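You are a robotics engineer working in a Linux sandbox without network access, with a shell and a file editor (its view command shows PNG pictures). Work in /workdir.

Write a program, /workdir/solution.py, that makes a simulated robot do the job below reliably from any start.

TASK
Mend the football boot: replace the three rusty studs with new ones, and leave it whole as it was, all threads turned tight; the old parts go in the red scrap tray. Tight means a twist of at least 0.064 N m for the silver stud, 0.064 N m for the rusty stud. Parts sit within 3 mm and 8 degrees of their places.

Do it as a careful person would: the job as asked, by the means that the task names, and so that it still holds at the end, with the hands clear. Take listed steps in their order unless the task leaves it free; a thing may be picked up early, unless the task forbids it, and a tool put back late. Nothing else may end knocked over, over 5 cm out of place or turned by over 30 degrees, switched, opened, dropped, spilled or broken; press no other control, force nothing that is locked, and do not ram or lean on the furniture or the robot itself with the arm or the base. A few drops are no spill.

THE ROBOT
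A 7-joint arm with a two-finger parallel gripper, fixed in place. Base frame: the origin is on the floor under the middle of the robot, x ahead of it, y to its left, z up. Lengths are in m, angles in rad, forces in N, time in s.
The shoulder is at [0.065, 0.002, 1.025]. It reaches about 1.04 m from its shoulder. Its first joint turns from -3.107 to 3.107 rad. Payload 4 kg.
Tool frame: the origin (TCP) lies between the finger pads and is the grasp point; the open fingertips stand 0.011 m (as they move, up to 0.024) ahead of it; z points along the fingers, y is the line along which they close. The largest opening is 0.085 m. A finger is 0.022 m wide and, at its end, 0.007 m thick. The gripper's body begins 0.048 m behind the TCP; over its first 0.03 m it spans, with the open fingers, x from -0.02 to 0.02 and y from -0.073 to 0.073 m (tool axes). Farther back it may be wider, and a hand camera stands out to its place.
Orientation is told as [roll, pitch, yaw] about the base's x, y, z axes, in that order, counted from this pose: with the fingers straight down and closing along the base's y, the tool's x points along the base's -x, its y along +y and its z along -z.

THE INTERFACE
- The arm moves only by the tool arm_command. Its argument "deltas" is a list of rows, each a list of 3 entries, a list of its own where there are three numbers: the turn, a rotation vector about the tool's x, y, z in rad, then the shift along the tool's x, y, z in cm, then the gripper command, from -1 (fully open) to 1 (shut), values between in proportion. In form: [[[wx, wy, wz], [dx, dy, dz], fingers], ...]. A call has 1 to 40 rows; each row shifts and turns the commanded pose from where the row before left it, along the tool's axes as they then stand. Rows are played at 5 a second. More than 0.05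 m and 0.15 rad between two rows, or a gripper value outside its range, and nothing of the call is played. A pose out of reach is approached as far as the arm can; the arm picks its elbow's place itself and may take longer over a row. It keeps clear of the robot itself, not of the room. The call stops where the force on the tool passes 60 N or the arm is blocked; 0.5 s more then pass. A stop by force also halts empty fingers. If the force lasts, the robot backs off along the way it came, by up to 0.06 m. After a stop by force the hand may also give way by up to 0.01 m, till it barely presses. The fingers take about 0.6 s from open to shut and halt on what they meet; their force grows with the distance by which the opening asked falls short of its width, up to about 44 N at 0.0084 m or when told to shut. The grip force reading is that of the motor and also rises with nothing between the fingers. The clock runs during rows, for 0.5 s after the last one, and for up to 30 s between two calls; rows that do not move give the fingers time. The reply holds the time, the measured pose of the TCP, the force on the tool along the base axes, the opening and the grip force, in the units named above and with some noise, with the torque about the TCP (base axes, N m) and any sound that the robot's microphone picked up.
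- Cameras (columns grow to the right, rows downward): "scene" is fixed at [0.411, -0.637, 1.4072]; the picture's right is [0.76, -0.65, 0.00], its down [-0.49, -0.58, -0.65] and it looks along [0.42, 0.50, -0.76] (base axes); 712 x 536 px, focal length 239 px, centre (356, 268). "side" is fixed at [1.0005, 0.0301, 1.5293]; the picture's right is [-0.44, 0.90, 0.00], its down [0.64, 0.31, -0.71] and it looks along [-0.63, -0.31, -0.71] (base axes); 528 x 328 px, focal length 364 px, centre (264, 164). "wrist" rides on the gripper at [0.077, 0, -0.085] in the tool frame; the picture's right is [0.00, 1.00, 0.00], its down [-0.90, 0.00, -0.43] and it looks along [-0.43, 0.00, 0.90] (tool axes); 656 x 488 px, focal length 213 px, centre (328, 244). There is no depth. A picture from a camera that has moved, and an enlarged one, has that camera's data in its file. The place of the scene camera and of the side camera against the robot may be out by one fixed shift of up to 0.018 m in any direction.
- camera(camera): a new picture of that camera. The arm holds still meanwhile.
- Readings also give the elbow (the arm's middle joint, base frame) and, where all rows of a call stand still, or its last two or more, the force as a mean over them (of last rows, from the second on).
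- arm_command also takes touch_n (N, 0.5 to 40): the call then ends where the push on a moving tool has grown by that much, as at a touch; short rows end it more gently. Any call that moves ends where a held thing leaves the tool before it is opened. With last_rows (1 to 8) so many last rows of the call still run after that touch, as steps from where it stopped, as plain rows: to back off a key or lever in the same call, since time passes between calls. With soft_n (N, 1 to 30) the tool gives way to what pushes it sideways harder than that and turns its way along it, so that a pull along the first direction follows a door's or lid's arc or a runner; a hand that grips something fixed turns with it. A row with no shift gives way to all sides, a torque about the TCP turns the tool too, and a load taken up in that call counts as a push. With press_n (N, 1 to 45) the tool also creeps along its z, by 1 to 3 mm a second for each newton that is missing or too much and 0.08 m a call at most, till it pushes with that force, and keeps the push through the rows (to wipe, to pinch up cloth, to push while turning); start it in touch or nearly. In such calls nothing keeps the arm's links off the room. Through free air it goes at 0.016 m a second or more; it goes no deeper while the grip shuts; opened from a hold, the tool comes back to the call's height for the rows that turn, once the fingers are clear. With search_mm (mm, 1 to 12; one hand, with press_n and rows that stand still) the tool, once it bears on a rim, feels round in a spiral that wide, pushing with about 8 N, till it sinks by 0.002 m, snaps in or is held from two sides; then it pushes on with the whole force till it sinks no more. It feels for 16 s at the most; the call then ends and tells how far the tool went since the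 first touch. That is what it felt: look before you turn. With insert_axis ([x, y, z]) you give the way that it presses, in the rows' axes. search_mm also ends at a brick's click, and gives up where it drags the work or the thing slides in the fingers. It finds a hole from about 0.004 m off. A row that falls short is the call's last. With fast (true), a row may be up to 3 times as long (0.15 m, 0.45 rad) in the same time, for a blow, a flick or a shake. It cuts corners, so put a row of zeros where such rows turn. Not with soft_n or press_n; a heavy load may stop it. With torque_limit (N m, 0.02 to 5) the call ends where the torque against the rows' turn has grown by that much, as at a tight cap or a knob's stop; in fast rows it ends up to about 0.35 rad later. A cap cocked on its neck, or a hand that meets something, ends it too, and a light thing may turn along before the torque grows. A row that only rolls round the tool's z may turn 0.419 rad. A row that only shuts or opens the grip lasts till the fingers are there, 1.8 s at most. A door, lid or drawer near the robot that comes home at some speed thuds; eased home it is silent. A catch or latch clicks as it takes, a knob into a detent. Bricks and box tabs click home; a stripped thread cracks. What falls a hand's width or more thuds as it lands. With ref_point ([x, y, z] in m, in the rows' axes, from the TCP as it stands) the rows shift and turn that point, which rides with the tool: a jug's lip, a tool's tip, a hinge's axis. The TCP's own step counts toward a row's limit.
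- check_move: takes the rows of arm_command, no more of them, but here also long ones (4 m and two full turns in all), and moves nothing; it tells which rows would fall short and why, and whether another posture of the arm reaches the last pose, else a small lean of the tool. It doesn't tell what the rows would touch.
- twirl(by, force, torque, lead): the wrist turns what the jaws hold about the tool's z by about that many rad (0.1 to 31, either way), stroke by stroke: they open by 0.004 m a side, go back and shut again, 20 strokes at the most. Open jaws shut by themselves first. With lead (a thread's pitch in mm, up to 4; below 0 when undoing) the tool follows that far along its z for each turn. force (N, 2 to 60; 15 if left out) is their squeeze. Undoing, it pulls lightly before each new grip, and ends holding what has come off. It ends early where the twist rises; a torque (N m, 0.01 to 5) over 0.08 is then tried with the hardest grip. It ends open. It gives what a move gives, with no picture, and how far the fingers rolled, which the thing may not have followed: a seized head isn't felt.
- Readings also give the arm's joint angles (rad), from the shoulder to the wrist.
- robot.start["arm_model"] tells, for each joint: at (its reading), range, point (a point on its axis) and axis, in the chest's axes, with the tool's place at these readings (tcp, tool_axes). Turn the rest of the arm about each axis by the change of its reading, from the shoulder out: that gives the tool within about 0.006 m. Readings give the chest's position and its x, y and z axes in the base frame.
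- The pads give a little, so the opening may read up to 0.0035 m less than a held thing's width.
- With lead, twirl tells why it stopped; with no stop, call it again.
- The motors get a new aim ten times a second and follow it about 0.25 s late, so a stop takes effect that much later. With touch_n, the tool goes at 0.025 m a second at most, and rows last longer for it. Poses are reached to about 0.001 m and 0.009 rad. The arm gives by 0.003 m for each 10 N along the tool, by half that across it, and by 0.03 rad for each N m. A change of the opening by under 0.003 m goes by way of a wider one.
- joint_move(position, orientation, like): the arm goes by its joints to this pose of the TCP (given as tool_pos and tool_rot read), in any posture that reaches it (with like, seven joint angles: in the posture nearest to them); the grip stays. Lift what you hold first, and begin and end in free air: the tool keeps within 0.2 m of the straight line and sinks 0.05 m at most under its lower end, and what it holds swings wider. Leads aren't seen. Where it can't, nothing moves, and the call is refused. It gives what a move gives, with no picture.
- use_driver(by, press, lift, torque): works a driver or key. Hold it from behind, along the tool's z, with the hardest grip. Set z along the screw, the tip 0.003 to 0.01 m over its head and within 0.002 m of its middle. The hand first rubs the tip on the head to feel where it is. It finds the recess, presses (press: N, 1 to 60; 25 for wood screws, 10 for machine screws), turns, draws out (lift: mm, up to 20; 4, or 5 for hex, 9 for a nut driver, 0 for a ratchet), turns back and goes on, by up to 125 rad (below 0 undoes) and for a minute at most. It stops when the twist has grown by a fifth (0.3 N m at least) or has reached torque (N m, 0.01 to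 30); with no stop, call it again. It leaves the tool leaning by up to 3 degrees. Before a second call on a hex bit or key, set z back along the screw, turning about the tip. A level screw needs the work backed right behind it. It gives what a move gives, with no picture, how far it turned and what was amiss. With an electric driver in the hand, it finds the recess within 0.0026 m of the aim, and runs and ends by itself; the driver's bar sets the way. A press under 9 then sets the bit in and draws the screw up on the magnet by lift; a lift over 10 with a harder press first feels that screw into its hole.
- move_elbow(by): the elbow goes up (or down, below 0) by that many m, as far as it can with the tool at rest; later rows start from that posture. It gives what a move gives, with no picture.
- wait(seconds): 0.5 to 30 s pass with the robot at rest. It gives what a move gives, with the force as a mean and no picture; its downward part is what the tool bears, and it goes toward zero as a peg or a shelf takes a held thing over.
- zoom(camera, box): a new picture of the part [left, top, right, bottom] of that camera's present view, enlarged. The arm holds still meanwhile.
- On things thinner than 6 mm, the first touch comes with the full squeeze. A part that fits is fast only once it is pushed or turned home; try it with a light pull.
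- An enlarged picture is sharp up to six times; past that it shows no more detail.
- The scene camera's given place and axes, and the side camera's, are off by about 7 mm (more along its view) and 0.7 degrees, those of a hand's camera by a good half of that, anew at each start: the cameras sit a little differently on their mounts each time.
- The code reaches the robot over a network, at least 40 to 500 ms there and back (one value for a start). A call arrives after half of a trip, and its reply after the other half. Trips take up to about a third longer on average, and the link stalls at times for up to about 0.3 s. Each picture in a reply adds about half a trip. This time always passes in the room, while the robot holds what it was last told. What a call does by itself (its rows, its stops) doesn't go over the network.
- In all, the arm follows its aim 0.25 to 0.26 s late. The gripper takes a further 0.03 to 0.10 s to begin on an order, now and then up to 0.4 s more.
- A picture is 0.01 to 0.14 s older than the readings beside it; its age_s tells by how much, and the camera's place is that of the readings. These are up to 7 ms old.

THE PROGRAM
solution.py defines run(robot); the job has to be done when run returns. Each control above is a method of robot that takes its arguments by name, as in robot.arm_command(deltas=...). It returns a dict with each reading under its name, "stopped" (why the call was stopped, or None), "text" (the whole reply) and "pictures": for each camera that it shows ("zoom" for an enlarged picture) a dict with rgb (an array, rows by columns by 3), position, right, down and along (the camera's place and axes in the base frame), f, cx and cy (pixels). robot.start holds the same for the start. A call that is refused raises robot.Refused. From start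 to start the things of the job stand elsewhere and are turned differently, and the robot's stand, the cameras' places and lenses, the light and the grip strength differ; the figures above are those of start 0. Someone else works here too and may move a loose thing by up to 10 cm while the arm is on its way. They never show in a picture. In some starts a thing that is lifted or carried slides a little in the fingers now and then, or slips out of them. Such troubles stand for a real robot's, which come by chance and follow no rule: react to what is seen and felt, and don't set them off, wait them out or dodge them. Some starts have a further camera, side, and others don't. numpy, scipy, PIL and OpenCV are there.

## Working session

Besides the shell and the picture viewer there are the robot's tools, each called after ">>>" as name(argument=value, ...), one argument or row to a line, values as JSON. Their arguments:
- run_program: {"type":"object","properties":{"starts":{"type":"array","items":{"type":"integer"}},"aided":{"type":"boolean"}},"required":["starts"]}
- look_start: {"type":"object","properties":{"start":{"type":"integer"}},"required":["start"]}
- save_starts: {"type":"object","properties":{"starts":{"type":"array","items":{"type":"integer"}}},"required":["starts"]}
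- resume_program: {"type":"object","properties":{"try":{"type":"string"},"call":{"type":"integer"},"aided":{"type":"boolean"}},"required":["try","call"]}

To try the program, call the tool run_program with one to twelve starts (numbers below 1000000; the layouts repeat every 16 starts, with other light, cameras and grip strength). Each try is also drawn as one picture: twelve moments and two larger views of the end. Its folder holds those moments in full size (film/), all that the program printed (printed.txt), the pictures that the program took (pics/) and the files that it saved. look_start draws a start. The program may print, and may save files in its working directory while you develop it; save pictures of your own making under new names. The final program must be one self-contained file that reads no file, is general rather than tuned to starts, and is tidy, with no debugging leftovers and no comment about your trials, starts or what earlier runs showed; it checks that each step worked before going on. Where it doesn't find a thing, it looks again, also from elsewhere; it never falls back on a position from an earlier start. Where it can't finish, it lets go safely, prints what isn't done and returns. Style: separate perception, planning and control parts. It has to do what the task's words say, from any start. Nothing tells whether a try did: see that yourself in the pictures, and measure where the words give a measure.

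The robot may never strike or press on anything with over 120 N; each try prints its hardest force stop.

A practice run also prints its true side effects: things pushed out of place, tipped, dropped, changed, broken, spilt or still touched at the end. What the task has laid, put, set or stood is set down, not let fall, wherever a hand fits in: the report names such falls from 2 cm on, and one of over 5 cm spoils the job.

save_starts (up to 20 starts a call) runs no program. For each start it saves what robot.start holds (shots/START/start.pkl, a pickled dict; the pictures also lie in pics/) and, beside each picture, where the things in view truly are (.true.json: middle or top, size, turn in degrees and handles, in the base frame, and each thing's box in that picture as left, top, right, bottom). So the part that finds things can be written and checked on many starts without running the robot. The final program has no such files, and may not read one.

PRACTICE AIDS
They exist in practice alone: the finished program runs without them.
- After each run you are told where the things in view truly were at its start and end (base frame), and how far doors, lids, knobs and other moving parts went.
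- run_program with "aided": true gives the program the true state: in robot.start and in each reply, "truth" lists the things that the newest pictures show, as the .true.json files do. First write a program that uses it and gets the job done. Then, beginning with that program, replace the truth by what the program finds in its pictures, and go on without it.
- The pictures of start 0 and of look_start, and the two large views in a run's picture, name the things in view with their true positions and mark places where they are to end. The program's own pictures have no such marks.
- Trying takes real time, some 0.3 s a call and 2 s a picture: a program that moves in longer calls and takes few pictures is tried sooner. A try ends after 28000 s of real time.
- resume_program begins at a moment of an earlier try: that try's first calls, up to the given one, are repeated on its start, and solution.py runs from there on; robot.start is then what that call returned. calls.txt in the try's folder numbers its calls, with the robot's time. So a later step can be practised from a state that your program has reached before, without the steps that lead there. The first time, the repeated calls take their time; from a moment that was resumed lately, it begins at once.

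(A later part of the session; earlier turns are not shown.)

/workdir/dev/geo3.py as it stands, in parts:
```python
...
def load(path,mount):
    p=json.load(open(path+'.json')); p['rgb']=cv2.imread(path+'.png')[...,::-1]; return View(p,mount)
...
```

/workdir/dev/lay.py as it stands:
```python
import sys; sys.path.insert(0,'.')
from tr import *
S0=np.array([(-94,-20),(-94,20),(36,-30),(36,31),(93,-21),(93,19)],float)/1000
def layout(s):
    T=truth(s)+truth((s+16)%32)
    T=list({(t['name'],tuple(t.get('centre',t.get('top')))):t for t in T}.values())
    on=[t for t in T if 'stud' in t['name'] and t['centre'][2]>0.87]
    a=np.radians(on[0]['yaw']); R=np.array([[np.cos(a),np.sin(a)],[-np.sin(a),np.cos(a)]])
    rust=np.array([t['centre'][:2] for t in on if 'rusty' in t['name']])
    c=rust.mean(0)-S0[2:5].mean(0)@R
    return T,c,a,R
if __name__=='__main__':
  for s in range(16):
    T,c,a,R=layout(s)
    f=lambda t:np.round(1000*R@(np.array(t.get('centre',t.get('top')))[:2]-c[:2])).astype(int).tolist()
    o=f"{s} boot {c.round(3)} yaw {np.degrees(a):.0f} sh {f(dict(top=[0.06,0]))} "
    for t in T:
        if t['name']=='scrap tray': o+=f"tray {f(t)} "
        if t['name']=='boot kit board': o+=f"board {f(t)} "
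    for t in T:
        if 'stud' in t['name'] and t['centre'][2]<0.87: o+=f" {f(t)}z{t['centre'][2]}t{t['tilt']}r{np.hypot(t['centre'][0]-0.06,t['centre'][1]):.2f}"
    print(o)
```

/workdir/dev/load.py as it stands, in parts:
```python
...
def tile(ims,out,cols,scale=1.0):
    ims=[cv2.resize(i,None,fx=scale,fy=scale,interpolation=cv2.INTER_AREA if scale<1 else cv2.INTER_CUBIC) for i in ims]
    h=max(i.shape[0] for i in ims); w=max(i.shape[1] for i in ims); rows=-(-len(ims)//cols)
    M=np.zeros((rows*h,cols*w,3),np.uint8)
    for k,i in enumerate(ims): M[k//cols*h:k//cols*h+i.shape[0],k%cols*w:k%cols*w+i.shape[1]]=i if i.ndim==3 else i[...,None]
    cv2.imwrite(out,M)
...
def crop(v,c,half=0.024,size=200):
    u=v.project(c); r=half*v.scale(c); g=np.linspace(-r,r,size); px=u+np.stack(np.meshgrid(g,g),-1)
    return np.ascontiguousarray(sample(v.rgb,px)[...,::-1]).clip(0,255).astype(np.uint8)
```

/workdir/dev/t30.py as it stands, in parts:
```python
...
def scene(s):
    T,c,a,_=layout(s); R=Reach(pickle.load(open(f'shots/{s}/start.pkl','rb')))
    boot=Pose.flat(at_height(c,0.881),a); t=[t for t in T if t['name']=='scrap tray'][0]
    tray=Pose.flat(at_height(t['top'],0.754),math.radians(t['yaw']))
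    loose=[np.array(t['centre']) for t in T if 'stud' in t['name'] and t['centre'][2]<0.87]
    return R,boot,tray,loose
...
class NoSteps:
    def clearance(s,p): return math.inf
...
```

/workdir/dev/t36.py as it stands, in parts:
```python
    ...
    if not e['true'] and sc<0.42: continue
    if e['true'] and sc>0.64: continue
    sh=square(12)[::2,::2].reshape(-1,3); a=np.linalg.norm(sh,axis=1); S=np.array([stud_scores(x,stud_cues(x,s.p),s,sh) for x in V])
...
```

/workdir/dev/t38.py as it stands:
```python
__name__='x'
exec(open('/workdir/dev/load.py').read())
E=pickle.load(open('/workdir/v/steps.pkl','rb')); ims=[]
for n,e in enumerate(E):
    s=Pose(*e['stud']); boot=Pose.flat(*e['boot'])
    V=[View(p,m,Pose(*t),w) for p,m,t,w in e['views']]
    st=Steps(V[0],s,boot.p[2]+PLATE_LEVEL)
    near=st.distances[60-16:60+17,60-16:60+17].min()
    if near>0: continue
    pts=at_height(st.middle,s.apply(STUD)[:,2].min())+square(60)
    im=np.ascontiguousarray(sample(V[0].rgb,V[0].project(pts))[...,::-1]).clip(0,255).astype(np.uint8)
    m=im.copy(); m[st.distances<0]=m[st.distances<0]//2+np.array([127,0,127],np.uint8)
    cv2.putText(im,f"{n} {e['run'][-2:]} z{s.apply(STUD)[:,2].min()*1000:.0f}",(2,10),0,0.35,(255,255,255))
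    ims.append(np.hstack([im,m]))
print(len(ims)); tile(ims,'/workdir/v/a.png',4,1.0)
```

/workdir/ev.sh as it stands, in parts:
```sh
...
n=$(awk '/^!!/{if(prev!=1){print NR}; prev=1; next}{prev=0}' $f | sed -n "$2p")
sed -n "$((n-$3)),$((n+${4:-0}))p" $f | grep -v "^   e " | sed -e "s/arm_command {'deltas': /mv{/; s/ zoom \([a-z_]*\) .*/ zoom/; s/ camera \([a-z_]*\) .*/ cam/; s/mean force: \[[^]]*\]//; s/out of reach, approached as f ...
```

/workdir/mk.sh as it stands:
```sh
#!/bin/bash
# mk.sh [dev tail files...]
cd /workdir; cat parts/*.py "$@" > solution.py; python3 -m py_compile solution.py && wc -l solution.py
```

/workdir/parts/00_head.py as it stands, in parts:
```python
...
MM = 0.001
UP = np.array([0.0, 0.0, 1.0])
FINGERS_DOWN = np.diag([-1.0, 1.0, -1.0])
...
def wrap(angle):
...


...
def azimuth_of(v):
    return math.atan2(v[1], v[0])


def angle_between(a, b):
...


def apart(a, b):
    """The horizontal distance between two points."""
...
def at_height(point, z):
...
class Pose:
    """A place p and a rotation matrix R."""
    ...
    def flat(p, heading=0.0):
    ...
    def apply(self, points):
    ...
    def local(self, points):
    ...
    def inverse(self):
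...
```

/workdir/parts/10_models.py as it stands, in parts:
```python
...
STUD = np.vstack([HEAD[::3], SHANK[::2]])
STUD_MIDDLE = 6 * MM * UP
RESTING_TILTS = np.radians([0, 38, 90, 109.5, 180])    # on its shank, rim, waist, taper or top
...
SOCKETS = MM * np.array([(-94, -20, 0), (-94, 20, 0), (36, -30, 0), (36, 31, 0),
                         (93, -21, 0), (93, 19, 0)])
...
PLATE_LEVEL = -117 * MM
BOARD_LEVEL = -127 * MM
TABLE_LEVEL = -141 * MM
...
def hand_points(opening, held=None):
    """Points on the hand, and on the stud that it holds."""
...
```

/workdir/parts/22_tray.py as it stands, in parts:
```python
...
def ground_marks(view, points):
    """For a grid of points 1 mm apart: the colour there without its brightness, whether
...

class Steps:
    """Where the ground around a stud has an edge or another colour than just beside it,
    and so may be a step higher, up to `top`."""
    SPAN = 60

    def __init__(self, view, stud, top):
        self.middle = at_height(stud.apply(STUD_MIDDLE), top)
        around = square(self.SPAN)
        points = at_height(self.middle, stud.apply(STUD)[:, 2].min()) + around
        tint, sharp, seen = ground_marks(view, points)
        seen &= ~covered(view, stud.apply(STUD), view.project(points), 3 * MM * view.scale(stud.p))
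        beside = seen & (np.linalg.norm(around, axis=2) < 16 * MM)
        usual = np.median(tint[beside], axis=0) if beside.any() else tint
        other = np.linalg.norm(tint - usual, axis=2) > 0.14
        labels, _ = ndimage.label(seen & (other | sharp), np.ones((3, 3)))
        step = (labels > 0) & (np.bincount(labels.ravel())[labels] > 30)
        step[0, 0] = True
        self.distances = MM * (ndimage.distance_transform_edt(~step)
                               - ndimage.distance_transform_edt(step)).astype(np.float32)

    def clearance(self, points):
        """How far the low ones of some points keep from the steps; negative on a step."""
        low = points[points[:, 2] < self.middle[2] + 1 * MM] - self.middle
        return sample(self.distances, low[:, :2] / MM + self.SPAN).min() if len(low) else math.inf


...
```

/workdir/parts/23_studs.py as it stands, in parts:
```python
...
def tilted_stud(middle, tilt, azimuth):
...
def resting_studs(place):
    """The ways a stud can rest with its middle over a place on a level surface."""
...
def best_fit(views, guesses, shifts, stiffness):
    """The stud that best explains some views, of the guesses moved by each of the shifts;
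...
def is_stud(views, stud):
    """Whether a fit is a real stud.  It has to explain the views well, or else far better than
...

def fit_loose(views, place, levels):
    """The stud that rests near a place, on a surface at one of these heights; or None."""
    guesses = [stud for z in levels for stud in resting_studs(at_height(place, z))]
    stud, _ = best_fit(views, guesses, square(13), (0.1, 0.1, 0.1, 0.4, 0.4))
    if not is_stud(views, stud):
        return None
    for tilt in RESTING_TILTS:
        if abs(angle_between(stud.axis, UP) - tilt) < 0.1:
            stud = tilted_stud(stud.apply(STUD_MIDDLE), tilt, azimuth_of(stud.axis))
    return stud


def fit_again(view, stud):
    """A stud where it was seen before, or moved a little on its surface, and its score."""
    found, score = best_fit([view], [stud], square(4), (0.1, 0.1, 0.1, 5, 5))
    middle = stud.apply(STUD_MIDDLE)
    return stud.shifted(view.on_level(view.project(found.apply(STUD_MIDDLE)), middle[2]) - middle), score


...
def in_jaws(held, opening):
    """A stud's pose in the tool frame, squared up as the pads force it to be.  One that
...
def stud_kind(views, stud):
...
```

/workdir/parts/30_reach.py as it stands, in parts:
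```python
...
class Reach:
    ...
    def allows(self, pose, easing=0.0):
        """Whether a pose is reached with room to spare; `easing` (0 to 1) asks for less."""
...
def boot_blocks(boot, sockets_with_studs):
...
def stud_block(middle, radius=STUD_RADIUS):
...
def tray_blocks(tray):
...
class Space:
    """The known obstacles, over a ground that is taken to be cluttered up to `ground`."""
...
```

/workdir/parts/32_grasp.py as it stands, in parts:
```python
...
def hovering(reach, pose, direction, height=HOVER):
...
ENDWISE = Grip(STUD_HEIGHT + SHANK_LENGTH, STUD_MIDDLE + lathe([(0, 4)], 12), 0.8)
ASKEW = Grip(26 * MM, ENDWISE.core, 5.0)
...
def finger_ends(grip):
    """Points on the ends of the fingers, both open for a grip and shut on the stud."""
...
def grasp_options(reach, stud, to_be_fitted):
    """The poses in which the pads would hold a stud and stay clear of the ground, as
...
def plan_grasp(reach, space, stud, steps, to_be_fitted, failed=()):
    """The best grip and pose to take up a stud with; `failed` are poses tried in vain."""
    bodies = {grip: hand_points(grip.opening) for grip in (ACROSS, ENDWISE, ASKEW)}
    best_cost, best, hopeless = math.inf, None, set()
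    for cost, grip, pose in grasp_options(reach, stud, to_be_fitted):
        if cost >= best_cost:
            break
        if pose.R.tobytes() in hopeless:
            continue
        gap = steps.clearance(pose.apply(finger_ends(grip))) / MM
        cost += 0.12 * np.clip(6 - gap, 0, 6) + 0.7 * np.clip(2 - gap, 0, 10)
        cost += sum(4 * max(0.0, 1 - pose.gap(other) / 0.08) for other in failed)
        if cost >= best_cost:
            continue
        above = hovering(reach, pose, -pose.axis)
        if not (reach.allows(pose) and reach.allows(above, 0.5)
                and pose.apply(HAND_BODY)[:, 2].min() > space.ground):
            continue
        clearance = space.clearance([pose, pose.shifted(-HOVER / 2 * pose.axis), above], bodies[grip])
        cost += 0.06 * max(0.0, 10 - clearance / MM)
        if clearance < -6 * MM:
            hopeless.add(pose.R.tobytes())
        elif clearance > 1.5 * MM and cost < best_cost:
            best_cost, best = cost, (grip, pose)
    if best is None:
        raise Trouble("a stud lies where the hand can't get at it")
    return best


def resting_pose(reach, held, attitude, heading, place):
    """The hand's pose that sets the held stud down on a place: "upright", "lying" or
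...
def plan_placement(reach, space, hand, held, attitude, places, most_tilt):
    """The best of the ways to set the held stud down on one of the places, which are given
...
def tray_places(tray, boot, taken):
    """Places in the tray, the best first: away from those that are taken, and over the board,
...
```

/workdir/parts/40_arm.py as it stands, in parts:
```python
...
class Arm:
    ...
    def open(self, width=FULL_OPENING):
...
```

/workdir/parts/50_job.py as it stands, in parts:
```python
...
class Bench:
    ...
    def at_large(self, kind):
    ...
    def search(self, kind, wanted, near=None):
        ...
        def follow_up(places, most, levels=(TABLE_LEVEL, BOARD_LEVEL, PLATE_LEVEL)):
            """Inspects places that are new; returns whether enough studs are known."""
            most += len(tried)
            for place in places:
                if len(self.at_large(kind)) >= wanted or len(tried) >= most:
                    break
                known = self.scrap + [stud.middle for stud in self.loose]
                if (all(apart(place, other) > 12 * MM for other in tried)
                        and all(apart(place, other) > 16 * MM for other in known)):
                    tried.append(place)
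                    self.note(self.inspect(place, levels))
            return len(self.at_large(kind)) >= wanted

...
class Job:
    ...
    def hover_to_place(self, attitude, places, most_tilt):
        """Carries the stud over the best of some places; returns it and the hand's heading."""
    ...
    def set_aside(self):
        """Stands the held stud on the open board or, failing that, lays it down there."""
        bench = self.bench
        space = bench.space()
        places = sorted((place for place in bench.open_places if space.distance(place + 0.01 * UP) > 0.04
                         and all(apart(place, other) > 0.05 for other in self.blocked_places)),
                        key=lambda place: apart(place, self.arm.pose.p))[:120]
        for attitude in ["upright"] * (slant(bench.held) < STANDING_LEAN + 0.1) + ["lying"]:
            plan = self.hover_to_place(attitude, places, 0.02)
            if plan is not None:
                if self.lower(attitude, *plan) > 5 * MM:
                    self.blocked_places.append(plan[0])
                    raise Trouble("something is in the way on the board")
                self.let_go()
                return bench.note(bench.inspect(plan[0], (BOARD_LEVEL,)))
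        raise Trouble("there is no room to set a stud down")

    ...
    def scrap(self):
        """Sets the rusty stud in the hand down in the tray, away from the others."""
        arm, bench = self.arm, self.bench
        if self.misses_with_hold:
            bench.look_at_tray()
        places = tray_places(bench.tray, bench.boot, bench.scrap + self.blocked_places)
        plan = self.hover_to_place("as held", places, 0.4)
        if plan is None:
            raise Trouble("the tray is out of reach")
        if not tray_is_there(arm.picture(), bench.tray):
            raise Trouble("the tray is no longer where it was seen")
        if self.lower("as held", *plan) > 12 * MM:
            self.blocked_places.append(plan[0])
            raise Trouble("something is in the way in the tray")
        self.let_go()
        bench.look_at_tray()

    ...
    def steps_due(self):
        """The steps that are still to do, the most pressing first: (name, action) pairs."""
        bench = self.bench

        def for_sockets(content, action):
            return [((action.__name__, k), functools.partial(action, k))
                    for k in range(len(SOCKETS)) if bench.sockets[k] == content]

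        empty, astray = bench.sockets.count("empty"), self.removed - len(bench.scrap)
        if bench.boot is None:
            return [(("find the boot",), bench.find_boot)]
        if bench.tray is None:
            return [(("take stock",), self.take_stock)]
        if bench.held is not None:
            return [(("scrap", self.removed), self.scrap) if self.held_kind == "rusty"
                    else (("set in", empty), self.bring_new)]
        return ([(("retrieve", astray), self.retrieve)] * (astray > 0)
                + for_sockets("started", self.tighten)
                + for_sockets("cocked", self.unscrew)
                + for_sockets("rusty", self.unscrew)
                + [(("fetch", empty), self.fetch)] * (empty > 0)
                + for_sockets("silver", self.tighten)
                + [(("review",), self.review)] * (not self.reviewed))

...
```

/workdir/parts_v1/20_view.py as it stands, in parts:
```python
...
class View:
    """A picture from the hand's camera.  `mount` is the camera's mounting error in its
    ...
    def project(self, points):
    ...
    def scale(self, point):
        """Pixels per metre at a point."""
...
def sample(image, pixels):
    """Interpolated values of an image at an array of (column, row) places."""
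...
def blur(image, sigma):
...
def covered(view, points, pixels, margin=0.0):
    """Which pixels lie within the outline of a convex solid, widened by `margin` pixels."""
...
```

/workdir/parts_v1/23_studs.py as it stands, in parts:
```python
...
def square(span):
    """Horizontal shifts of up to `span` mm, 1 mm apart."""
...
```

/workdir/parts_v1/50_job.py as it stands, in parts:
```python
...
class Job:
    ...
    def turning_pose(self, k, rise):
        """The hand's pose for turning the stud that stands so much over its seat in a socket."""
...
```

View /workdir/runs/018_start69/film.png

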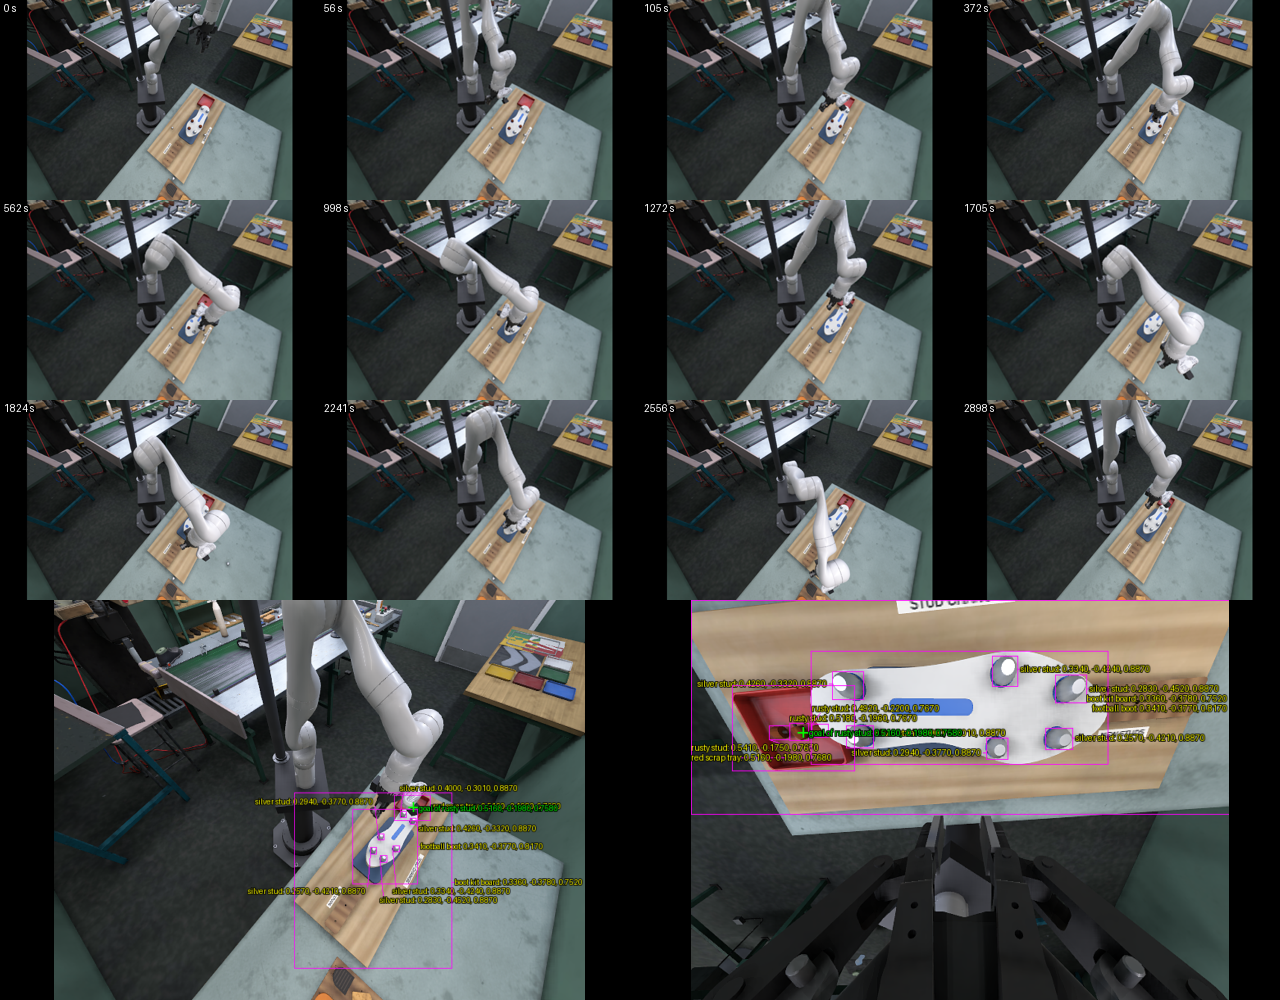

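```bash
cd /workdir && n=$(grep -n "plan_grasp  lean 0.80 held \[0.[0-9], 0.[0-9], 25" runs/018_start69/log.txt | head -1 | cut -d: -f1); sed -n "$n,$((n+75))p" runs/018_start69/log.txt | grep -v "^   e " | sed -e "s/arm_command {'deltas': /mv{/; s/ zoom \([a-z_]*\) .*/ zoom/; s/ camera \([a-z_]*\) .*/ cam/; s/mean force: \[[^]]*\]//; s/; the commanded pose .*//; s/'touch_n': 3.0/T/; s/, / /g; s/the force on the tool changed by as much as was asked/TOUCH/; s/ q \[[^]]*\]//" | cut -c1-200; python3 - <<'E'
import pickle,numpy as np
rec=pickle.load(open('/workdir/runs/018_start69/rec.pkl','rb')); last=None
for r in rec['pics']:
    for t in r['truth'] or []:
        if 'filler' in t['name']:
            k=(t['name'],tuple(t.get('centre',[])))
            if k!=last: print(r['n'],t['name'],t.get('centre'),t.get('size'),t.get('foot_top_z'),t.get('yaw'))
            last=k
names={t['name'] for r in rec['pics'] for t in r['truth'] or []}; print(names)
E
```

```text
  = plan_grasp  lean 0.80 held [0.2 0.0 25.2] clear 24 step -21 spare 116 0.6s
439 mv{2} t 1662.3 [0.3363 -0.4285 0.9413] [0.0 -0.003 1.971] w 0.0302 F [0.2 -0.2 -0.1] 
440 mv{17} t 1666.8 [0.1735 -0.7574 0.7882] [0.002 0.801 2.349] w 0.0302 F [-0.1 0.1 0.9] 
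441 zoom
  = fit_again 0.60 moved [-0.3 -0.2 0.0] [197.9 -783.7 750.0] tilt 90.0 true s d=[-0.1 0.3 1.0] tilt 90 0.2s
442 mv{1} t 1668.5 [0.1733 -0.758 0.7885] [0.0 0.799 2.348] w 0.0302 F [0.1 0.2 0.2] 
443 mv{1} t 1669.5 [0.172 -0.7579 0.7894] [0.0 0.799 2.348] w 0.0302 F [0.7 0.4 -0.2] 
444 mv{1} t 1670.5 [0.1721 -0.7579 0.7892] [0.0 0.799 2.348] w 0.0302 F [-0.5 -0.3 0.0] 
445 mv{1} t 1671.5 [0.1733 -0.7588 0.7888] [0.0 0.797 2.348] w 0.0302 F [-0.2 -0.2 -0.4] 
446 arm_command {T 'deltas': 9} t 1673.7 [0.1808 -0.767 0.7766] [0.0 0.799 2.349] w 0.0302 F [0.4 -0.5 0.8] stopped in row 7: TOUCH
447 arm_command {T 'deltas': 8} t 1675.2 [0.1814 -0.7683 0.7767] [0.0 0.799 2.349] w 0.0302 F [0.4 -0.4 1.3] stopped in row 3: TOUCH
!! pick_up the hand touched something on its way to a stud
!! fetch the hand touched something on its way to a stud
>> recover []
448 mv{2} t 1676.4 [0.1815 -0.7683 0.7766] [0.0 0.799 2.349] w 0.0302 F [-0.4 -0.1 0.9] 
449 mv{5} t 1678.2 [0.1668 -0.751 0.7995] [0.0 0.797 2.349] w 0.0302 F [0.5 0.1 0.7] 
>> fetch []
>> search ['silver' 2 [0.198 -0.784 0.75]]
>> look_at_boot []
450 mv{19} t 1682.9 [0.2887 -0.3247 0.9713] [0.003 0.002 2.304] w 0.0302 F [0.2 0.3 -0.8] 
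451 zoom
  = fit_boot 0.94 n 299 moved [-0.2 0.8 0.0] -0.20 at [343.0 -380.3 881.1] 0.1s
>> survey ['' 'silver' [0.198 -0.784 0.75]]
452 mv{12} t 1686.9 [0.2016 -0.6574 0.9432] [-0.002 0.475 1.786] w 0.0302 F [-0.6 0.0 -0.2] 
453 zoom
  = survey 1 views 2 spots [197.2 -776.4] [198.9 -927.4] 0.1s
>> inspect [[0.197 -0.776 0.772] '']
454 mv{4} t 1689.2 [0.1742 -0.6432 0.9516] [-0.004 0.309 1.749] w 0.0302 F [0.2 -1.3 -0.6] 
455 zoom
456 mv{6} t 1692.0 [0.0904 -0.7333 0.953] [-0.04 0.3 1.606] w 0.0302 F [0.9 -0.4 1.1] 
457 zoom
458 mv{9} t 1695.4 [0.2902 -0.6431 0.951] [0.051 0.3 1.929] w 0.0302 F [-0.4 -0.2 0.6] 
459 zoom
  = is_stud True 3 views 0.63 chance 0.13 [198.2 -783.6 749.4] tilt 89.9 true s d=[0.2 0.4 0.4] tilt 90 0.4s
>> pick_up ['']
  = plan_grasp END lean 0.55 held [0.0 -6.0 21.5] clear 30 step -5 spare 24 0.5s
460 mv{2} t 1704.6 [0.2898 -0.6433 0.9509] [0.051 0.3 1.927] w 0.0352 F [-0.2 -0.6 -0.8] 
461 mv{21} t 1709.9 [0.2163 -0.7643 0.7955] [0.001 0.552 0.78] w 0.0352 F [-0.9 0.3 -0.5] 
462 zoom
  = fit_again 0.64 moved [-0.2 0.5 0.0] [198.0 -783.2 749.4] tilt 90.0 true s d=[0.0 0.8 0.4] tilt 90 0.1s
463 mv{1} t 1711.6 [0.2176 -0.7631 0.7957] [0.001 0.552 0.78] w 0.0352 F [-0.1 0.0 0.1] 
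464 arm_command {T 'deltas': 9} t 1714.2 [0.2065 -0.7751 0.7672] [0.004 0.55 0.78] w 0.0352 F [0.2 -0.5 0.2] 
465 mv{2} t 1715.7 [0.2067 -0.7759 0.7693] [0.001 0.553 0.781] w 0.024 F [-1.3 -0.5 1.7] 
466 mv{4} t 1717.3 [0.2193 -0.765 0.7959] [0.003 0.552 0.781] w 0.024 F [0.3 0.4 -0.3] 
>> measure_hold []
>> bring_new []
>> set_aside []
  = plan_placement ('lying' [197.1 -667.0 754.1] np.float64(1.57)) 0.1s
467 mv{16} t 1721.8 [0.1971 -0.6675 0.8181] [-0.005 0.003 1.569] w 0.024 F [0.0 -0.4 -0.4] 
>> measure_hold []
>> lower ['lying' [0.197 -0.667 0.754] 1.571]
468 arm_command {T 'deltas': 9} t 1724.4 [0.1978 -0.6672 0.7905] [-0.003 0.003 1.569] w 0.024 F [1.3 -0.3 0.2] 
469 mv{1} t 1725.5 [0.1979 -0.6672 0.7909] [-0.003 0.003 1.569] w 0.024 F [0.3 0.1 0.3] 
470 mv{1} t 1726.5 [0.1977 -0.6686 0.7908] [0.005 -0.005 1.569] w 0.024 F [0.4 0.2 -0.1] 
471 mv{1} t 1727.5 [0.1963 -0.6683 0.7904] [0.003 -0.005 1.569] w 0.024 F [0.0 0.4 0.1] 
27 left-foot cork filler [0.181, -0.827, 0.757] [0.077, 0.056, 0.006] [0.754, 0.76] -45.0
453 left-foot cork filler [0.151, -0.828, 0.762] [0.077, 0.056, 0.006] [0.754, 0.77] -102.0
{'rusty stud', 'cream heel lift', 'boot kit board', 'scrap tray', 'left-foot parts board', 'orange heel lift', 'blue shank', 'red scrap tray', 'black heel top piece', 'silver stud', 'red heel lift', 'football boot', 'left-foot cork filler'}
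```

```bash
cd /workdir && python3 - <<'E'
p='parts/22_tray.py'; s=open(p).read()
old=s[s.index('class Steps:'):s.index('        labels, _ = ndimage.label(seen & (other | sharp)')]
new='''def commonest(tints):
    """The colour to which most of some colours are close."""
    gaps = np.linalg.norm(tints[::7, None] - tints, axis=2)
    return np.median(tints[gaps[(gaps < 0.1).sum(axis=1).argmax()] < 0.1], axis=0)


class Steps:
    """Where the ground around a stud has an edge or another colour than on most sides of it,
    and so may be a step higher, up to `top`."""
    SPAN = 60

    def __init__(self, view, stud, top):
        self.middle = at_height(stud.apply(STUD_MIDDLE), top)
        around = square(self.SPAN)
        tint, _, seen = ground_marks(view, stud.apply(STUD_MIDDLE) + around)
        beside = seen & (np.abs(np.linalg.norm(around, axis=2) - 17 * MM) < 4 * MM)
        usual = commonest(tint[beside]) if beside.any() else tint
        points = at_height(self.middle, stud.apply(STUD)[:, 2].min()) + around
        tint, sharp, seen = ground_marks(view, points)
        seen &= ~covered(view, stud.apply(STUD), view.project(points), 3 * MM * view.scale(stud.p))
        other = np.linalg.norm(tint - usual, axis=2) > 0.14
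'''
s=s.replace(old,new); open(p,'w').write(s)

p='parts/32_grasp.py'; s=open(p).read()
s=s.replace("0.7 * np.clip(2 - gap, 0, 10)","0.7 * np.clip(2 - gap, 0, 30)"); open(p,'w').write(s)

p='parts/23_studs.py'; s=open(p).read()
old=s[s.index('def fit_loose'):s.index('def fit_again')]
new='''def is_flat(views, place):
    """Whether the views agree on a flat pattern around a place, as they do on a label."""
    first, *others = (sample(blur(view.rgb.mean(axis=2), 0.3 * MM * view.scale(place)),
                             view.project(place + square(18) / 2)) for view in views)
    return min(cv2.matchTemplate(other, first[2:-2, 2:-2], cv2.TM_CCOEFF_NORMED).max()
               for other in others) > 0.82


def fit_loose(views, place, levels):
    """The stud that rests near a place, on a surface at one of these heights; or None."""
    guesses = [stud for z in levels for stud in resting_studs(at_height(place, z))]
    stud, _ = best_fit(views, guesses, square(13), (0.1, 0.1, 0.1, 0.4, 0.4))
    middle, tilt = stud.apply(STUD_MIDDLE), angle_between(stud.axis, UP)
    like_a_letter = 0.15 < tilt < 0.9 and any(is_flat(views, at_height(middle, z)) for z in levels)
    if like_a_letter or not is_stud(views, stud):
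        return None
    nearest = min(RESTING_TILTS, key=lambda resting: abs(resting - tilt))
    return tilted_stud(middle, nearest, azimuth_of(stud.axis)) if abs(nearest - tilt) < 0.1 else stud


'''
s=s.replace(old,new); open(p,'w').write(s)
E
python3 dev/t38.py; sed -i 's/^print(len(T),len(F)); print(.true, flattest.)/T=[r for r in T if 8<r[8]<52]; &/' dev/t36.py; sed -i "s/if e\['true'\] and sc>0.64: continue/if e['true'] and not 0.14<angle_between(s.axis,UP)<0.95: continue/" dev/t36.py; python3 dev/t36.py | head -12
```

```text
23
6 32
true, flattest
017_start60 5 ('s', 38) sc 0.51 ch 0.07 flat 0.71 0.81 0.81 tilt 38 n 3
017_start61 1 ('r', 38) sc 0.66 ch 0.08 flat 0.27 0.39 0.61 tilt 37 n 3
018_start77 1 ('r', 38) sc 0.71 ch 0.10 flat 0.26 0.34 0.72 tilt 37 n 3
018_start63 1 ('r', 38) sc 0.75 ch 0.11 flat 0.17 0.20 0.75 tilt 38 n 3
018_start66 1 ('r', 38) sc 0.69 ch 0.09 flat 0.13 0.15 0.72 tilt 38 n 3
017_start53 4 ('s', 21) sc 0.68 ch 0.15 flat -0.41 -0.26 -0.05 tilt 22 n 3
false, least flat
016_start36 3 None sc 0.43 ch 0.21 flat 0.87 0.87 0.90 tilt 21 n 3
018_start66 0 None sc 0.58 ch 0.17 flat 0.92 0.92 0.81 tilt 14 n 3
018_start66 5 None sc 0.43 ch 0.21 flat 0.94 0.94 0.95 tilt 35 n 3
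```

View /workdir/v/a.png

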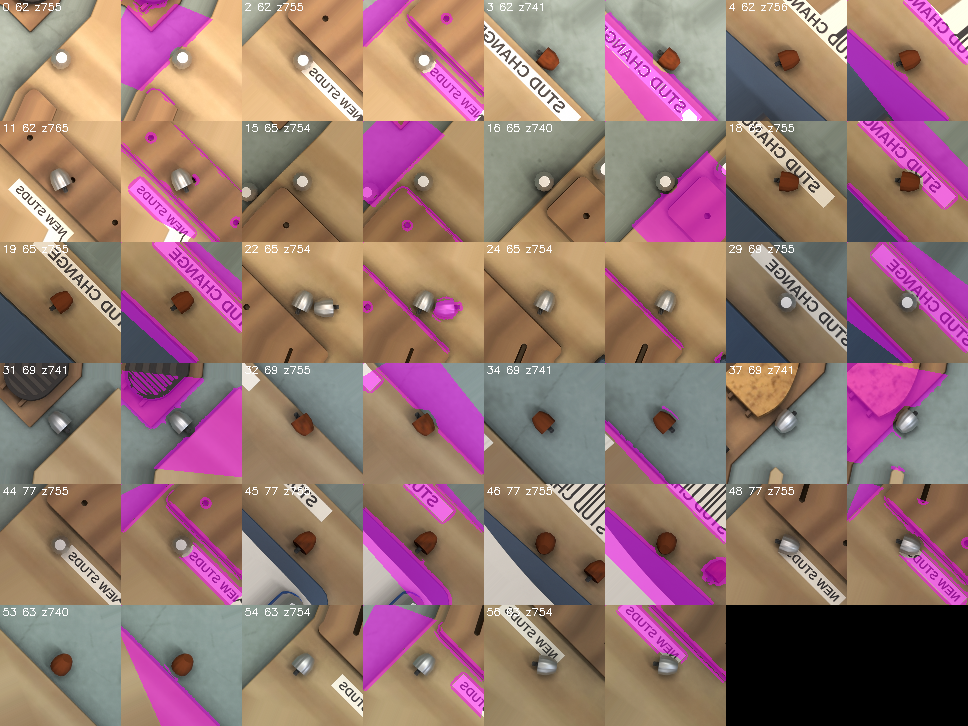

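```bash
cd /workdir && python3 - <<'E'
p='parts/23_studs.py'; s=open(p).read()
s=s.replace("for other in others) > 0.82","for other in others) > 0.8"); open(p,'w').write(s)
p='parts/50_job.py'; s=open(p).read()
s=s.replace('''        """Stands the held stud on the open board or, failing that, lays it down there."""''','''        """Stands the held stud on the open board or, failing that, lays or sets it down there."""''')
s=s.replace('''+ ["lying"]:''','''+ ["lying", "as held"]:''')
s=s.replace("known = self.scrap + [stud.middle for stud in self.loose]","known = self.scrap + [stud.middle for stud in self.at_large(kind)]")
s=s.replace('''([(("retrieve", astray), self.retrieve)] * (astray > 0)''','''([(("retrieve", astray, len(bench.at_large("rusty"))), self.retrieve)] * (astray > 0)''')
open(p,'w').write(s)
E
cat > dev/t39.py <<'E'
import sys; sys.argv=['x','none']
exec(open('/workdir/dev/t30.py').read())
R,boot,tray,loose=scene(12); print('tray in boot frame',boot.local(tray.p),math.degrees(wrap(tray.heading-boot.heading)))
held=in_jaws(Pose(0.0235*UP,FINGERS_DOWN),0.018); scrap=[]
for k in (2,3,4):
    sp=Space(boot_blocks(boot,[j for j in range(6) if j not in range(2,k+1)])+tray_blocks(tray)+[stud_block(p,.011) for p in loose+scrap],0.784)
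    start=hovering(R,turning_pose(R,boot.apply(SOCKETS[k])),UP)
    P=tray_places(tray,boot,scrap)
    for p in P:
        pl=plan_placement(R,sp,start,held,'as held',[p],0.4)
        if pl: g=resting_pose(R,held,'as held',pl[1],p); print('  ',np.round(boot.local(p)[:2]/MM),'lean %.2f clr %.0f'%(angle_between(g.axis,-UP),1000*sp.clearance([g,hovering(R,g,UP)],hand_points(0.03))))
        else: print('  ',np.round(boot.local(p)[:2]/MM),None)
    pl=plan_placement(R,sp,start,held,'as held',P,0.4); print('->',np.round(boot.local(pl[0])[:2]/MM)); scrap.append(pl[0]+0.012*UP)
E
python3 dev/t39.py; grep -E "plan_placement \('as|scrap_in_tray|= lower" runs/018_start76/log.txt | head -20
```

```text
tray in boot frame [ 0.038   0.1291 -0.127 ] -1.0000000000000142
   [ 38. 111.] lean 0.00 clr 10
   [ 70. 111.] lean 0.00 clr 2
   [  6. 112.] lean 0.00 clr 3
   [ 38. 129.] lean 0.00 clr 28
   [ 70. 129.] lean 0.00 clr 14
   [  6. 130.] lean 0.00 clr 16
   [ 38. 147.] lean 0.00 clr 22
   [ 70. 147.] lean 0.00 clr 5
   [  6. 148.] lean 0.00 clr 5
-> [ 38. 129.]
   [ 70. 111.] None
   [  6. 112.] lean 0.00 clr 3
   [ 70. 129.] lean 0.00 clr 14
   [  6. 130.] lean 0.00 clr 14
   [ 38. 111.] lean 0.00 clr 5
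   [ 70. 147.] lean 0.00 clr 5
   [  6. 148.] lean 0.00 clr 5
   [ 38. 147.] lean 0.00 clr 5
   [ 38. 129.] lean 0.00 clr 4
-> [ 70. 129.]
   [  6. 112.] lean 0.00 clr 3
   [  6. 130.] lean 0.00 clr 14
   [ 38. 111.] None
   [ 70. 111.] None
   [  6. 148.] lean 0.00 clr 5
   [ 38. 147.] None
   [ 70. 147.] None
   [ 38. 129.] lean 0.00 clr 4
   [ 70. 129.] lean 0.00 clr 4
-> [  6. 130.]
  = scrap_in_tray [] 0.0s
  = plan_placement ('as held', [448.9, -475.0, 758.6], np.float64(2.36)) 0.9s
  = scrap_in_tray [] 0.0s
  = plan_placement ('as held', [448.8, -474.9, 758.6], np.float64(2.09)) 0.9s
  = lower -0.3 0.0s
  = scrap_in_tray [[-1.0, 0.0]] 0.0s
  = plan_placement ('as held', [471.7, -452.7, 758.6], np.float64(3.93)) 2.2s
  = scrap_in_tray [[-1.0, 0.0]] 0.0s
  = plan_placement ('as held', [471.7, -452.7, 758.6], np.float64(0.79)) 2.1s
  = lower -0.4 0.0s
  = scrap_in_tray [[-21.0, -1.0], [14.0, -3.0]] 0.0s
  = plan_placement ('as held', [459.4, -439.7, 758.6], np.float64(1.31)) 1.7s
  = scrap_in_tray [[1.0, -37.0], [-28.0, -40.0]] 0.0s
  = plan_placement ('as held', [439.8, -466.3, 758.6], np.float64(2.36)) 0.1s
  = lower 0.3 0.0s
  = scrap_in_tray [[2.0, -36.0], [-28.0, -40.0], [0.0, -17.0]] 0.0s
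  = lower -1.6 0.0s
  = lower -0.6 0.0s
  = lower -0.9 0.0s
  = lower 0.1 0.0s
```

```bash
cd /workdir && python3 - <<'E'
p='parts/50_job.py'; s=open(p).read()
s=s.replace('''        plan = self.hover_to_place("as held", places, 0.4)
''','''        plan = self.hover_to_place("as held", places[:3], 0.4) or self.hover_to_place("as held", places, 0.4)
''')
open(p,'w').write(s)
E
cat > dev/t40.py <<'E'
import sys; sys.argv=['x','none']
exec(open('/workdir/dev/t30.py').read())
E=pickle.load(open('/workdir/v/steps.pkl','rb'))
for n,e in enumerate(E):
    s=Pose(*e['stud']); boot=Pose.flat(*e['boot']); lay=int(e['run'][-2:])%16
    V=[View(p,m,Pose(*t),w) for p,m,t,w in e['views']]
    st=Steps(V[0],s,boot.p[2]+PLATE_LEVEL)
    if st.distances[60-22:60+23,60-22:60+23].min()>0: continue
    s=fit_loose(V,s.apply(STUD_MIDDLE),[min((boot.p[2]+l for l in (TABLE_LEVEL,BOARD_LEVEL,PLATE_LEVEL)),key=lambda z:abs(z-s.apply(STUD)[:,2].min()))])
    if s is None: print(n,'none'); continue
    R,_,tray,_=scene(lay); sp=Space(boot_blocks(boot,range(6))+tray_blocks(tray),0.784); kind=stud_kind(V,s); t0=time.time()
    try: g,o=plan_grasp(R,sp,s,st,kind=='silver')
    except Trouble: print(n,kind,'no grasp'); continue
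    print(n,kind,'tilt %.0f'%math.degrees(angle_between(s.axis,UP)),'END' if g is ENDWISE else 'ASKEW' if g is ASKEW else '',f"lean {angle_between(o.axis,-UP):.2f} held {np.round((o.inverse()@s).p/MM)} clear {sp.clearance([o],hand_points(g.opening))*1000:.0f} step {st.clearance(o.apply(finger_ends(g)))*1000:.0f} {time.time()-t0:.1f}s",flush=True)
E
time python3 dev/t40.py
```

```text
0 silver tilt 0  lean 0.28 held [ 2.  0. 26.] clear 30 step 3 0.7s
2 silver tilt 0  lean 0.03 held [-3. -0. 24.] clear 30 step -3 1.1s
3 rusty tilt 90  lean 0.16 held [-5.  0. 19.] clear 20 step -6 0.3s
4 rusty no grasp
6 silver tilt 90  lean 0.16 held [-5. -0. 19.] clear 30 step 9 0.4s
9 silver tilt 90  lean 0.90 held [-3. -0. 24.] clear 11 step 11 0.8s
11 silver tilt 90  lean 0.00 held [-5.  0. 19.] clear 30 step inf 1.0s
15 silver tilt 0  lean 0.28 held [ 1. -0. 26.] clear 30 step 0 1.1s
16 silver tilt 0  lean 0.00 held [-6.  0. 24.] clear 30 step 1 1.5s
18 rusty tilt 90  lean 0.41 held [-4. -0. 24.] clear 8 step -7 4.5s
19 rusty tilt 90  lean 0.29 held [-4.  0. 23.] clear 9 step 6 2.2s
20 silver tilt 90  lean 0.90 held [-3. -0. 24.] clear 30 step 7 1.1s
22 silver tilt 90 END lean 0.00 held [ 0.  6. 18.] clear 30 step -3 1.0s
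24 silver tilt 90  lean 0.16 held [-11.  -0.  22.] clear 15 step 6 0.9s
29 silver tilt 0  lean 0.40 held [ 8.  0. 25.] clear 23 step 1 2.0s
31 silver tilt 90  lean 0.00 held [-8.  0. 19.] clear 30 step -0 0.9s
32 rusty tilt 90  lean 0.16 held [11. -0. 22.] clear 6 step -3 1.4s
33 rusty tilt 90  lean 0.00 held [-11.  -0.  19.] clear 30 step 3 1.0s
34 rusty tilt 90 END lean 0.00 held [ 6. -6. 18.] clear 30 step 4 1.0s
37 silver tilt 90 END lean 0.55 held [-0. -6. 21.] clear 30 step -5 0.4s
44 silver tilt 0  lean 0.28 held [ 1.  0. 26.] clear 30 step -1 1.0s
45 rusty no grasp
46 rusty no grasp
47 silver tilt 180  lean 0.80 held [-3.  0. 16.] clear 30 step 7 0.8s
48 silver tilt 90  lean 0.00 held [ 5.  0. 19.] clear 30 step -3 0.8s
50 silver tilt 0  lean 0.00 held [-0.  0. 24.] clear 30 step 8 0.7s
53 rusty tilt 38  lean 0.10 held [-9. -0. 23.] clear 30 step 5 0.6s
54 silver tilt 90  lean 0.16 held [-5.  0. 22.] clear 30 step 4 0.9s
56 silver tilt 90 END lean 0.00 held [ 6.  6. 18.] clear 30 step -1 1.1s
real	2m2.531s
user	2m1.315s
sys	0m2.548s
```

```bash
cd /workdir && cat > dev/t41.py <<'E'
import sys; sys.argv=['x','none']
exec(open('/workdir/dev/t30.py').read())
E=pickle.load(open('/workdir/v/steps.pkl','rb')); e=E[3]
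s=Pose(*e['stud']); boot=Pose.flat(*e['boot']); lay=int(e['run'][-2:])%16
V=[View(p,m,Pose(*t),w) for p,m,t,w in e['views']]
s=fit_loose(V,s.apply(STUD_MIDDLE),[boot.p[2]+TABLE_LEVEL]); st=Steps(V[0],s,boot.p[2]+PLATE_LEVEL)
R,_,tray,_=scene(lay); print(boot.local(s.p),boot.R.T@s.axis, apart(s.p,R.shoulder))
O=[(st.clearance(p.apply(finger_ends(g)))*1000,c,g,p) for c,g,p in grasp_options(R,s,False)]
O=[o for o in O if R.allows(o[3]) and R.allows(hovering(R,o[3],-o[3].axis),0.5)]
for gap,c,g,o in sorted(O,key=lambda o:-o[0])[:8]: print('%.1f %.2f'%(gap,c),'END' if g is ENDWISE else 'ASKEW' if g is ASKEW else '',f"lean {angle_between(o.axis,-UP):.2f} held {np.round((o.inverse()@s).p/MM)}")
ims=[crop(v,s.apply(STUD_MIDDLE),0.035,300) for v in V]
pts=at_height(st.middle,s.apply(STUD)[:,2].min())+square(150)/5
im=np.ascontiguousarray(sample(V[0].rgb,V[0].project(pts))[...,::-1]).clip(0,255).astype(np.uint8)
d=sample(st.distances,(pts-st.middle)[...,:2]/MM+60); im[d<0]=im[d<0]//2+np.array([127,0,127],np.uint8)
g,o=plan_grasp(R,Space(boot_blocks(boot,range(6)),0.784),s,st,False)
for p in o.apply(finger_ends(g)):
    if p[2]<st.middle[2]+MM: cv2.circle(im,tuple(np.round((p-st.middle)[:2]/MM*5+150).astype(int)),1,(0,255,0),-1)
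for p in s.apply(STUD): cv2.circle(im,tuple(np.round((p-st.middle)[:2]/MM*5+150).astype(int)),1,(255,255,0),-1)
tile(ims+[im],'/workdir/v/a.png',4)
E
python3 dev/t41.py
```

```text
[-0.0066  0.1398 -0.1317] [-0.9961  0.0879  0.    ] 0.7764858481965228
-4.4 5.52 ASKEW lean 0.20 held [-7.  6. 20.]
-4.5 5.35 ASKEW lean 0.20 held [-7.  6. 18.]
-5.5 5.43 ASKEW lean 0.28 held [-7.  6. 18.]
-5.6 0.29  lean 0.16 held [-5.  0. 22.]
-5.6 0.30  lean 0.16 held [ 5.  0. 22.]
-5.6 0.25  lean 0.16 held [-5. -0. 20.]
-5.6 0.26  lean 0.16 held [ 5.  0. 20.]
-5.6 0.20  lean 0.16 held [-5.  0. 19.]
```

View /workdir/v/a.png

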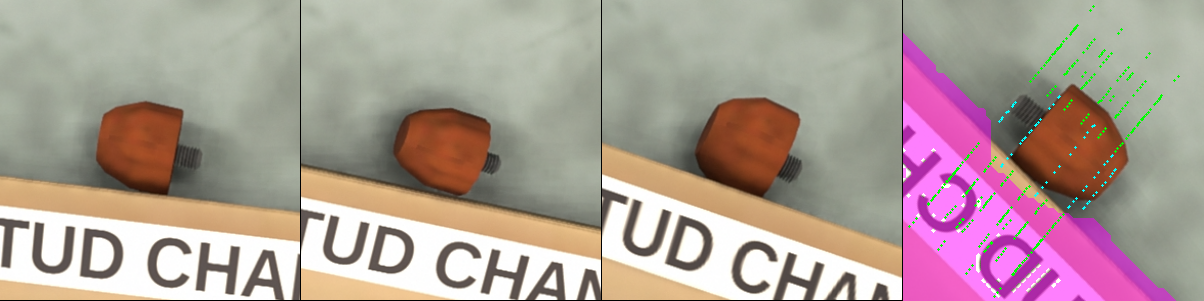

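```bash
cd /workdir && python3 - <<'E'
p='parts/22_tray.py'; s=open(p).read()
old='''        labels, _ = ndimage.label(seen & (other | sharp), np.ones((3, 3)))
        step = (labels > 0) & (np.bincount(labels.ravel())[labels] > 30)
'''
new='''        step = ~without_specks(~without_specks(seen & (other | sharp), 30), 300)
'''
assert old in s
s=s.replace(old,new)
s=s.replace('''class Steps:''','''def without_specks(mask, size):
    labels, _ = ndimage.label(mask, np.ones((3, 3)))
    return mask & (np.bincount(labels.ravel())[labels] > size)


class Steps:''')
open(p,'w').write(s)
E
sed -i 's/\[:8\]: print/[:5]+sorted([o for o in O if o[2] is ENDWISE],key=lambda o:-o[0])[:4]+sorted([o for o in O if o[2] is ACROSS],key=lambda o:-o[0])[:2]: print/' dev/t41.py; python3 dev/t41.py
```

```text
[-0.0066  0.1398 -0.1317] [-0.9961  0.0879  0.    ] 0.7764858481965228
-4.4 5.52 ASKEW lean 0.20 held [-7.  6. 20.]
-4.5 5.35 ASKEW lean 0.20 held [-7.  6. 18.]
-5.5 5.43 ASKEW lean 0.28 held [-7.  6. 18.]
-5.9 5.60 ASKEW lean 0.28 held [-7.  6. 20.]
-6.1 1.16 END lean 0.20 held [-6.  6. 18.]
-6.1 1.16 END lean 0.20 held [-6.  6. 18.]
-6.4 1.33 END lean 0.20 held [-6.  6. 20.]
-7.1 1.24 END lean 0.28 held [-6.  6. 18.]
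-7.5 1.41 END lean 0.28 held [-6.  6. 20.]
-20.5 0.28  lean 0.16 held [-2.  0. 19.]
-20.5 0.29  lean 0.16 held [ 2.  0. 19.]
```

View /workdir/v/a.png

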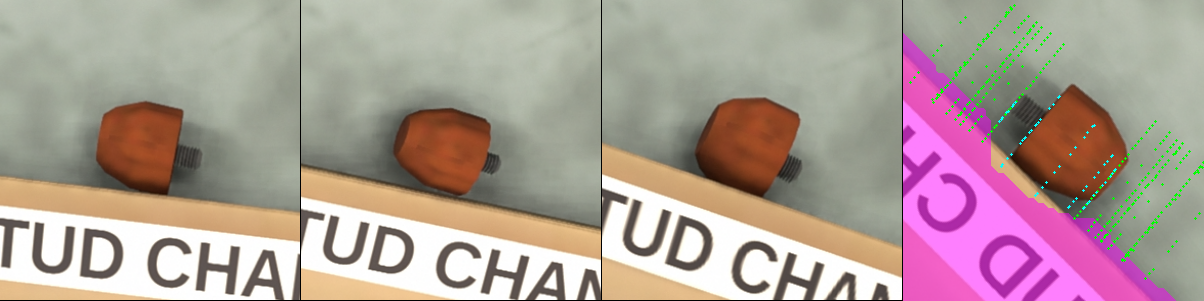

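```bash
cd /workdir && python3 dev/t40.py; ./mk.sh dev/rec.py dev/j1.py
```

```text
0 silver tilt 0  lean 0.28 held [ 2.  0. 26.] clear 30 step 3 0.7s
2 silver tilt 0  lean 0.15 held [-4. -0. 26.] clear 30 step -3 1.2s
3 rusty tilt 90 END lean 0.20 held [-6.  6. 18.] clear 27 step -6 0.4s
4 rusty no grasp
6 silver tilt 90  lean 0.16 held [-5. -0. 19.] clear 30 step 9 0.4s
9 silver tilt 90  lean 0.90 held [-3. -0. 24.] clear 11 step 11 0.7s
11 silver tilt 90  lean 0.00 held [-5.  0. 19.] clear 30 step inf 0.8s
15 silver tilt 0  lean 0.40 held [ 2. -0. 26.] clear 30 step 1 1.1s
16 silver tilt 0  lean 0.00 held [-6.  0. 24.] clear 30 step 1 1.1s
18 rusty tilt 90 ASKEW lean 0.10 held [ 2.  5. 20.] clear 12 step -1 2.8s
19 rusty tilt 90  lean 0.29 held [-4.  0. 23.] clear 9 step 6 1.7s
20 silver tilt 90  lean 0.90 held [-3. -0. 24.] clear 30 step 7 0.8s
22 silver tilt 90 END lean 0.00 held [ 0.  6. 18.] clear 30 step -3 0.9s
24 silver tilt 90  lean 0.16 held [-11.  -0.  22.] clear 15 step 6 0.8s
29 silver tilt 0  lean 0.40 held [ 8.  0. 25.] clear 23 step 1 1.5s
31 silver tilt 90  lean 0.00 held [-8.  0. 19.] clear 30 step -0 0.8s
32 rusty tilt 90  lean 0.16 held [11. -0. 22.] clear 6 step -3 1.2s
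33 rusty tilt 90  lean 0.00 held [-11.  -0.  19.] clear 30 step 3 1.0s
34 rusty tilt 90 END lean 0.00 held [ 6. -6. 18.] clear 30 step 4 1.0s
37 silver tilt 90 END lean 0.55 held [-0. -6. 21.] clear 30 step -5 0.5s
44 silver tilt 0  lean 0.28 held [-1.  0. 26.] clear 30 step -2 1.0s
45 rusty no grasp
46 rusty no grasp
47 silver tilt 180  lean 0.80 held [-3.  0. 16.] clear 30 step 7 1.0s
48 silver tilt 90  lean 0.80 held [-3.  0. 24.] clear 2 step -4 0.9s
50 silver tilt 0  lean 0.00 held [-0.  0. 24.] clear 30 step 8 0.7s
53 rusty tilt 38  lean 0.10 held [-9. -0. 23.] clear 30 step 5 0.6s
54 silver tilt 90  lean 0.16 held [-5.  0. 22.] clear 30 step 4 0.9s
56 silver tilt 90 END lean 0.00 held [ 6.  6. 18.] clear 30 step -1 1.1s
2161 solution.py
```

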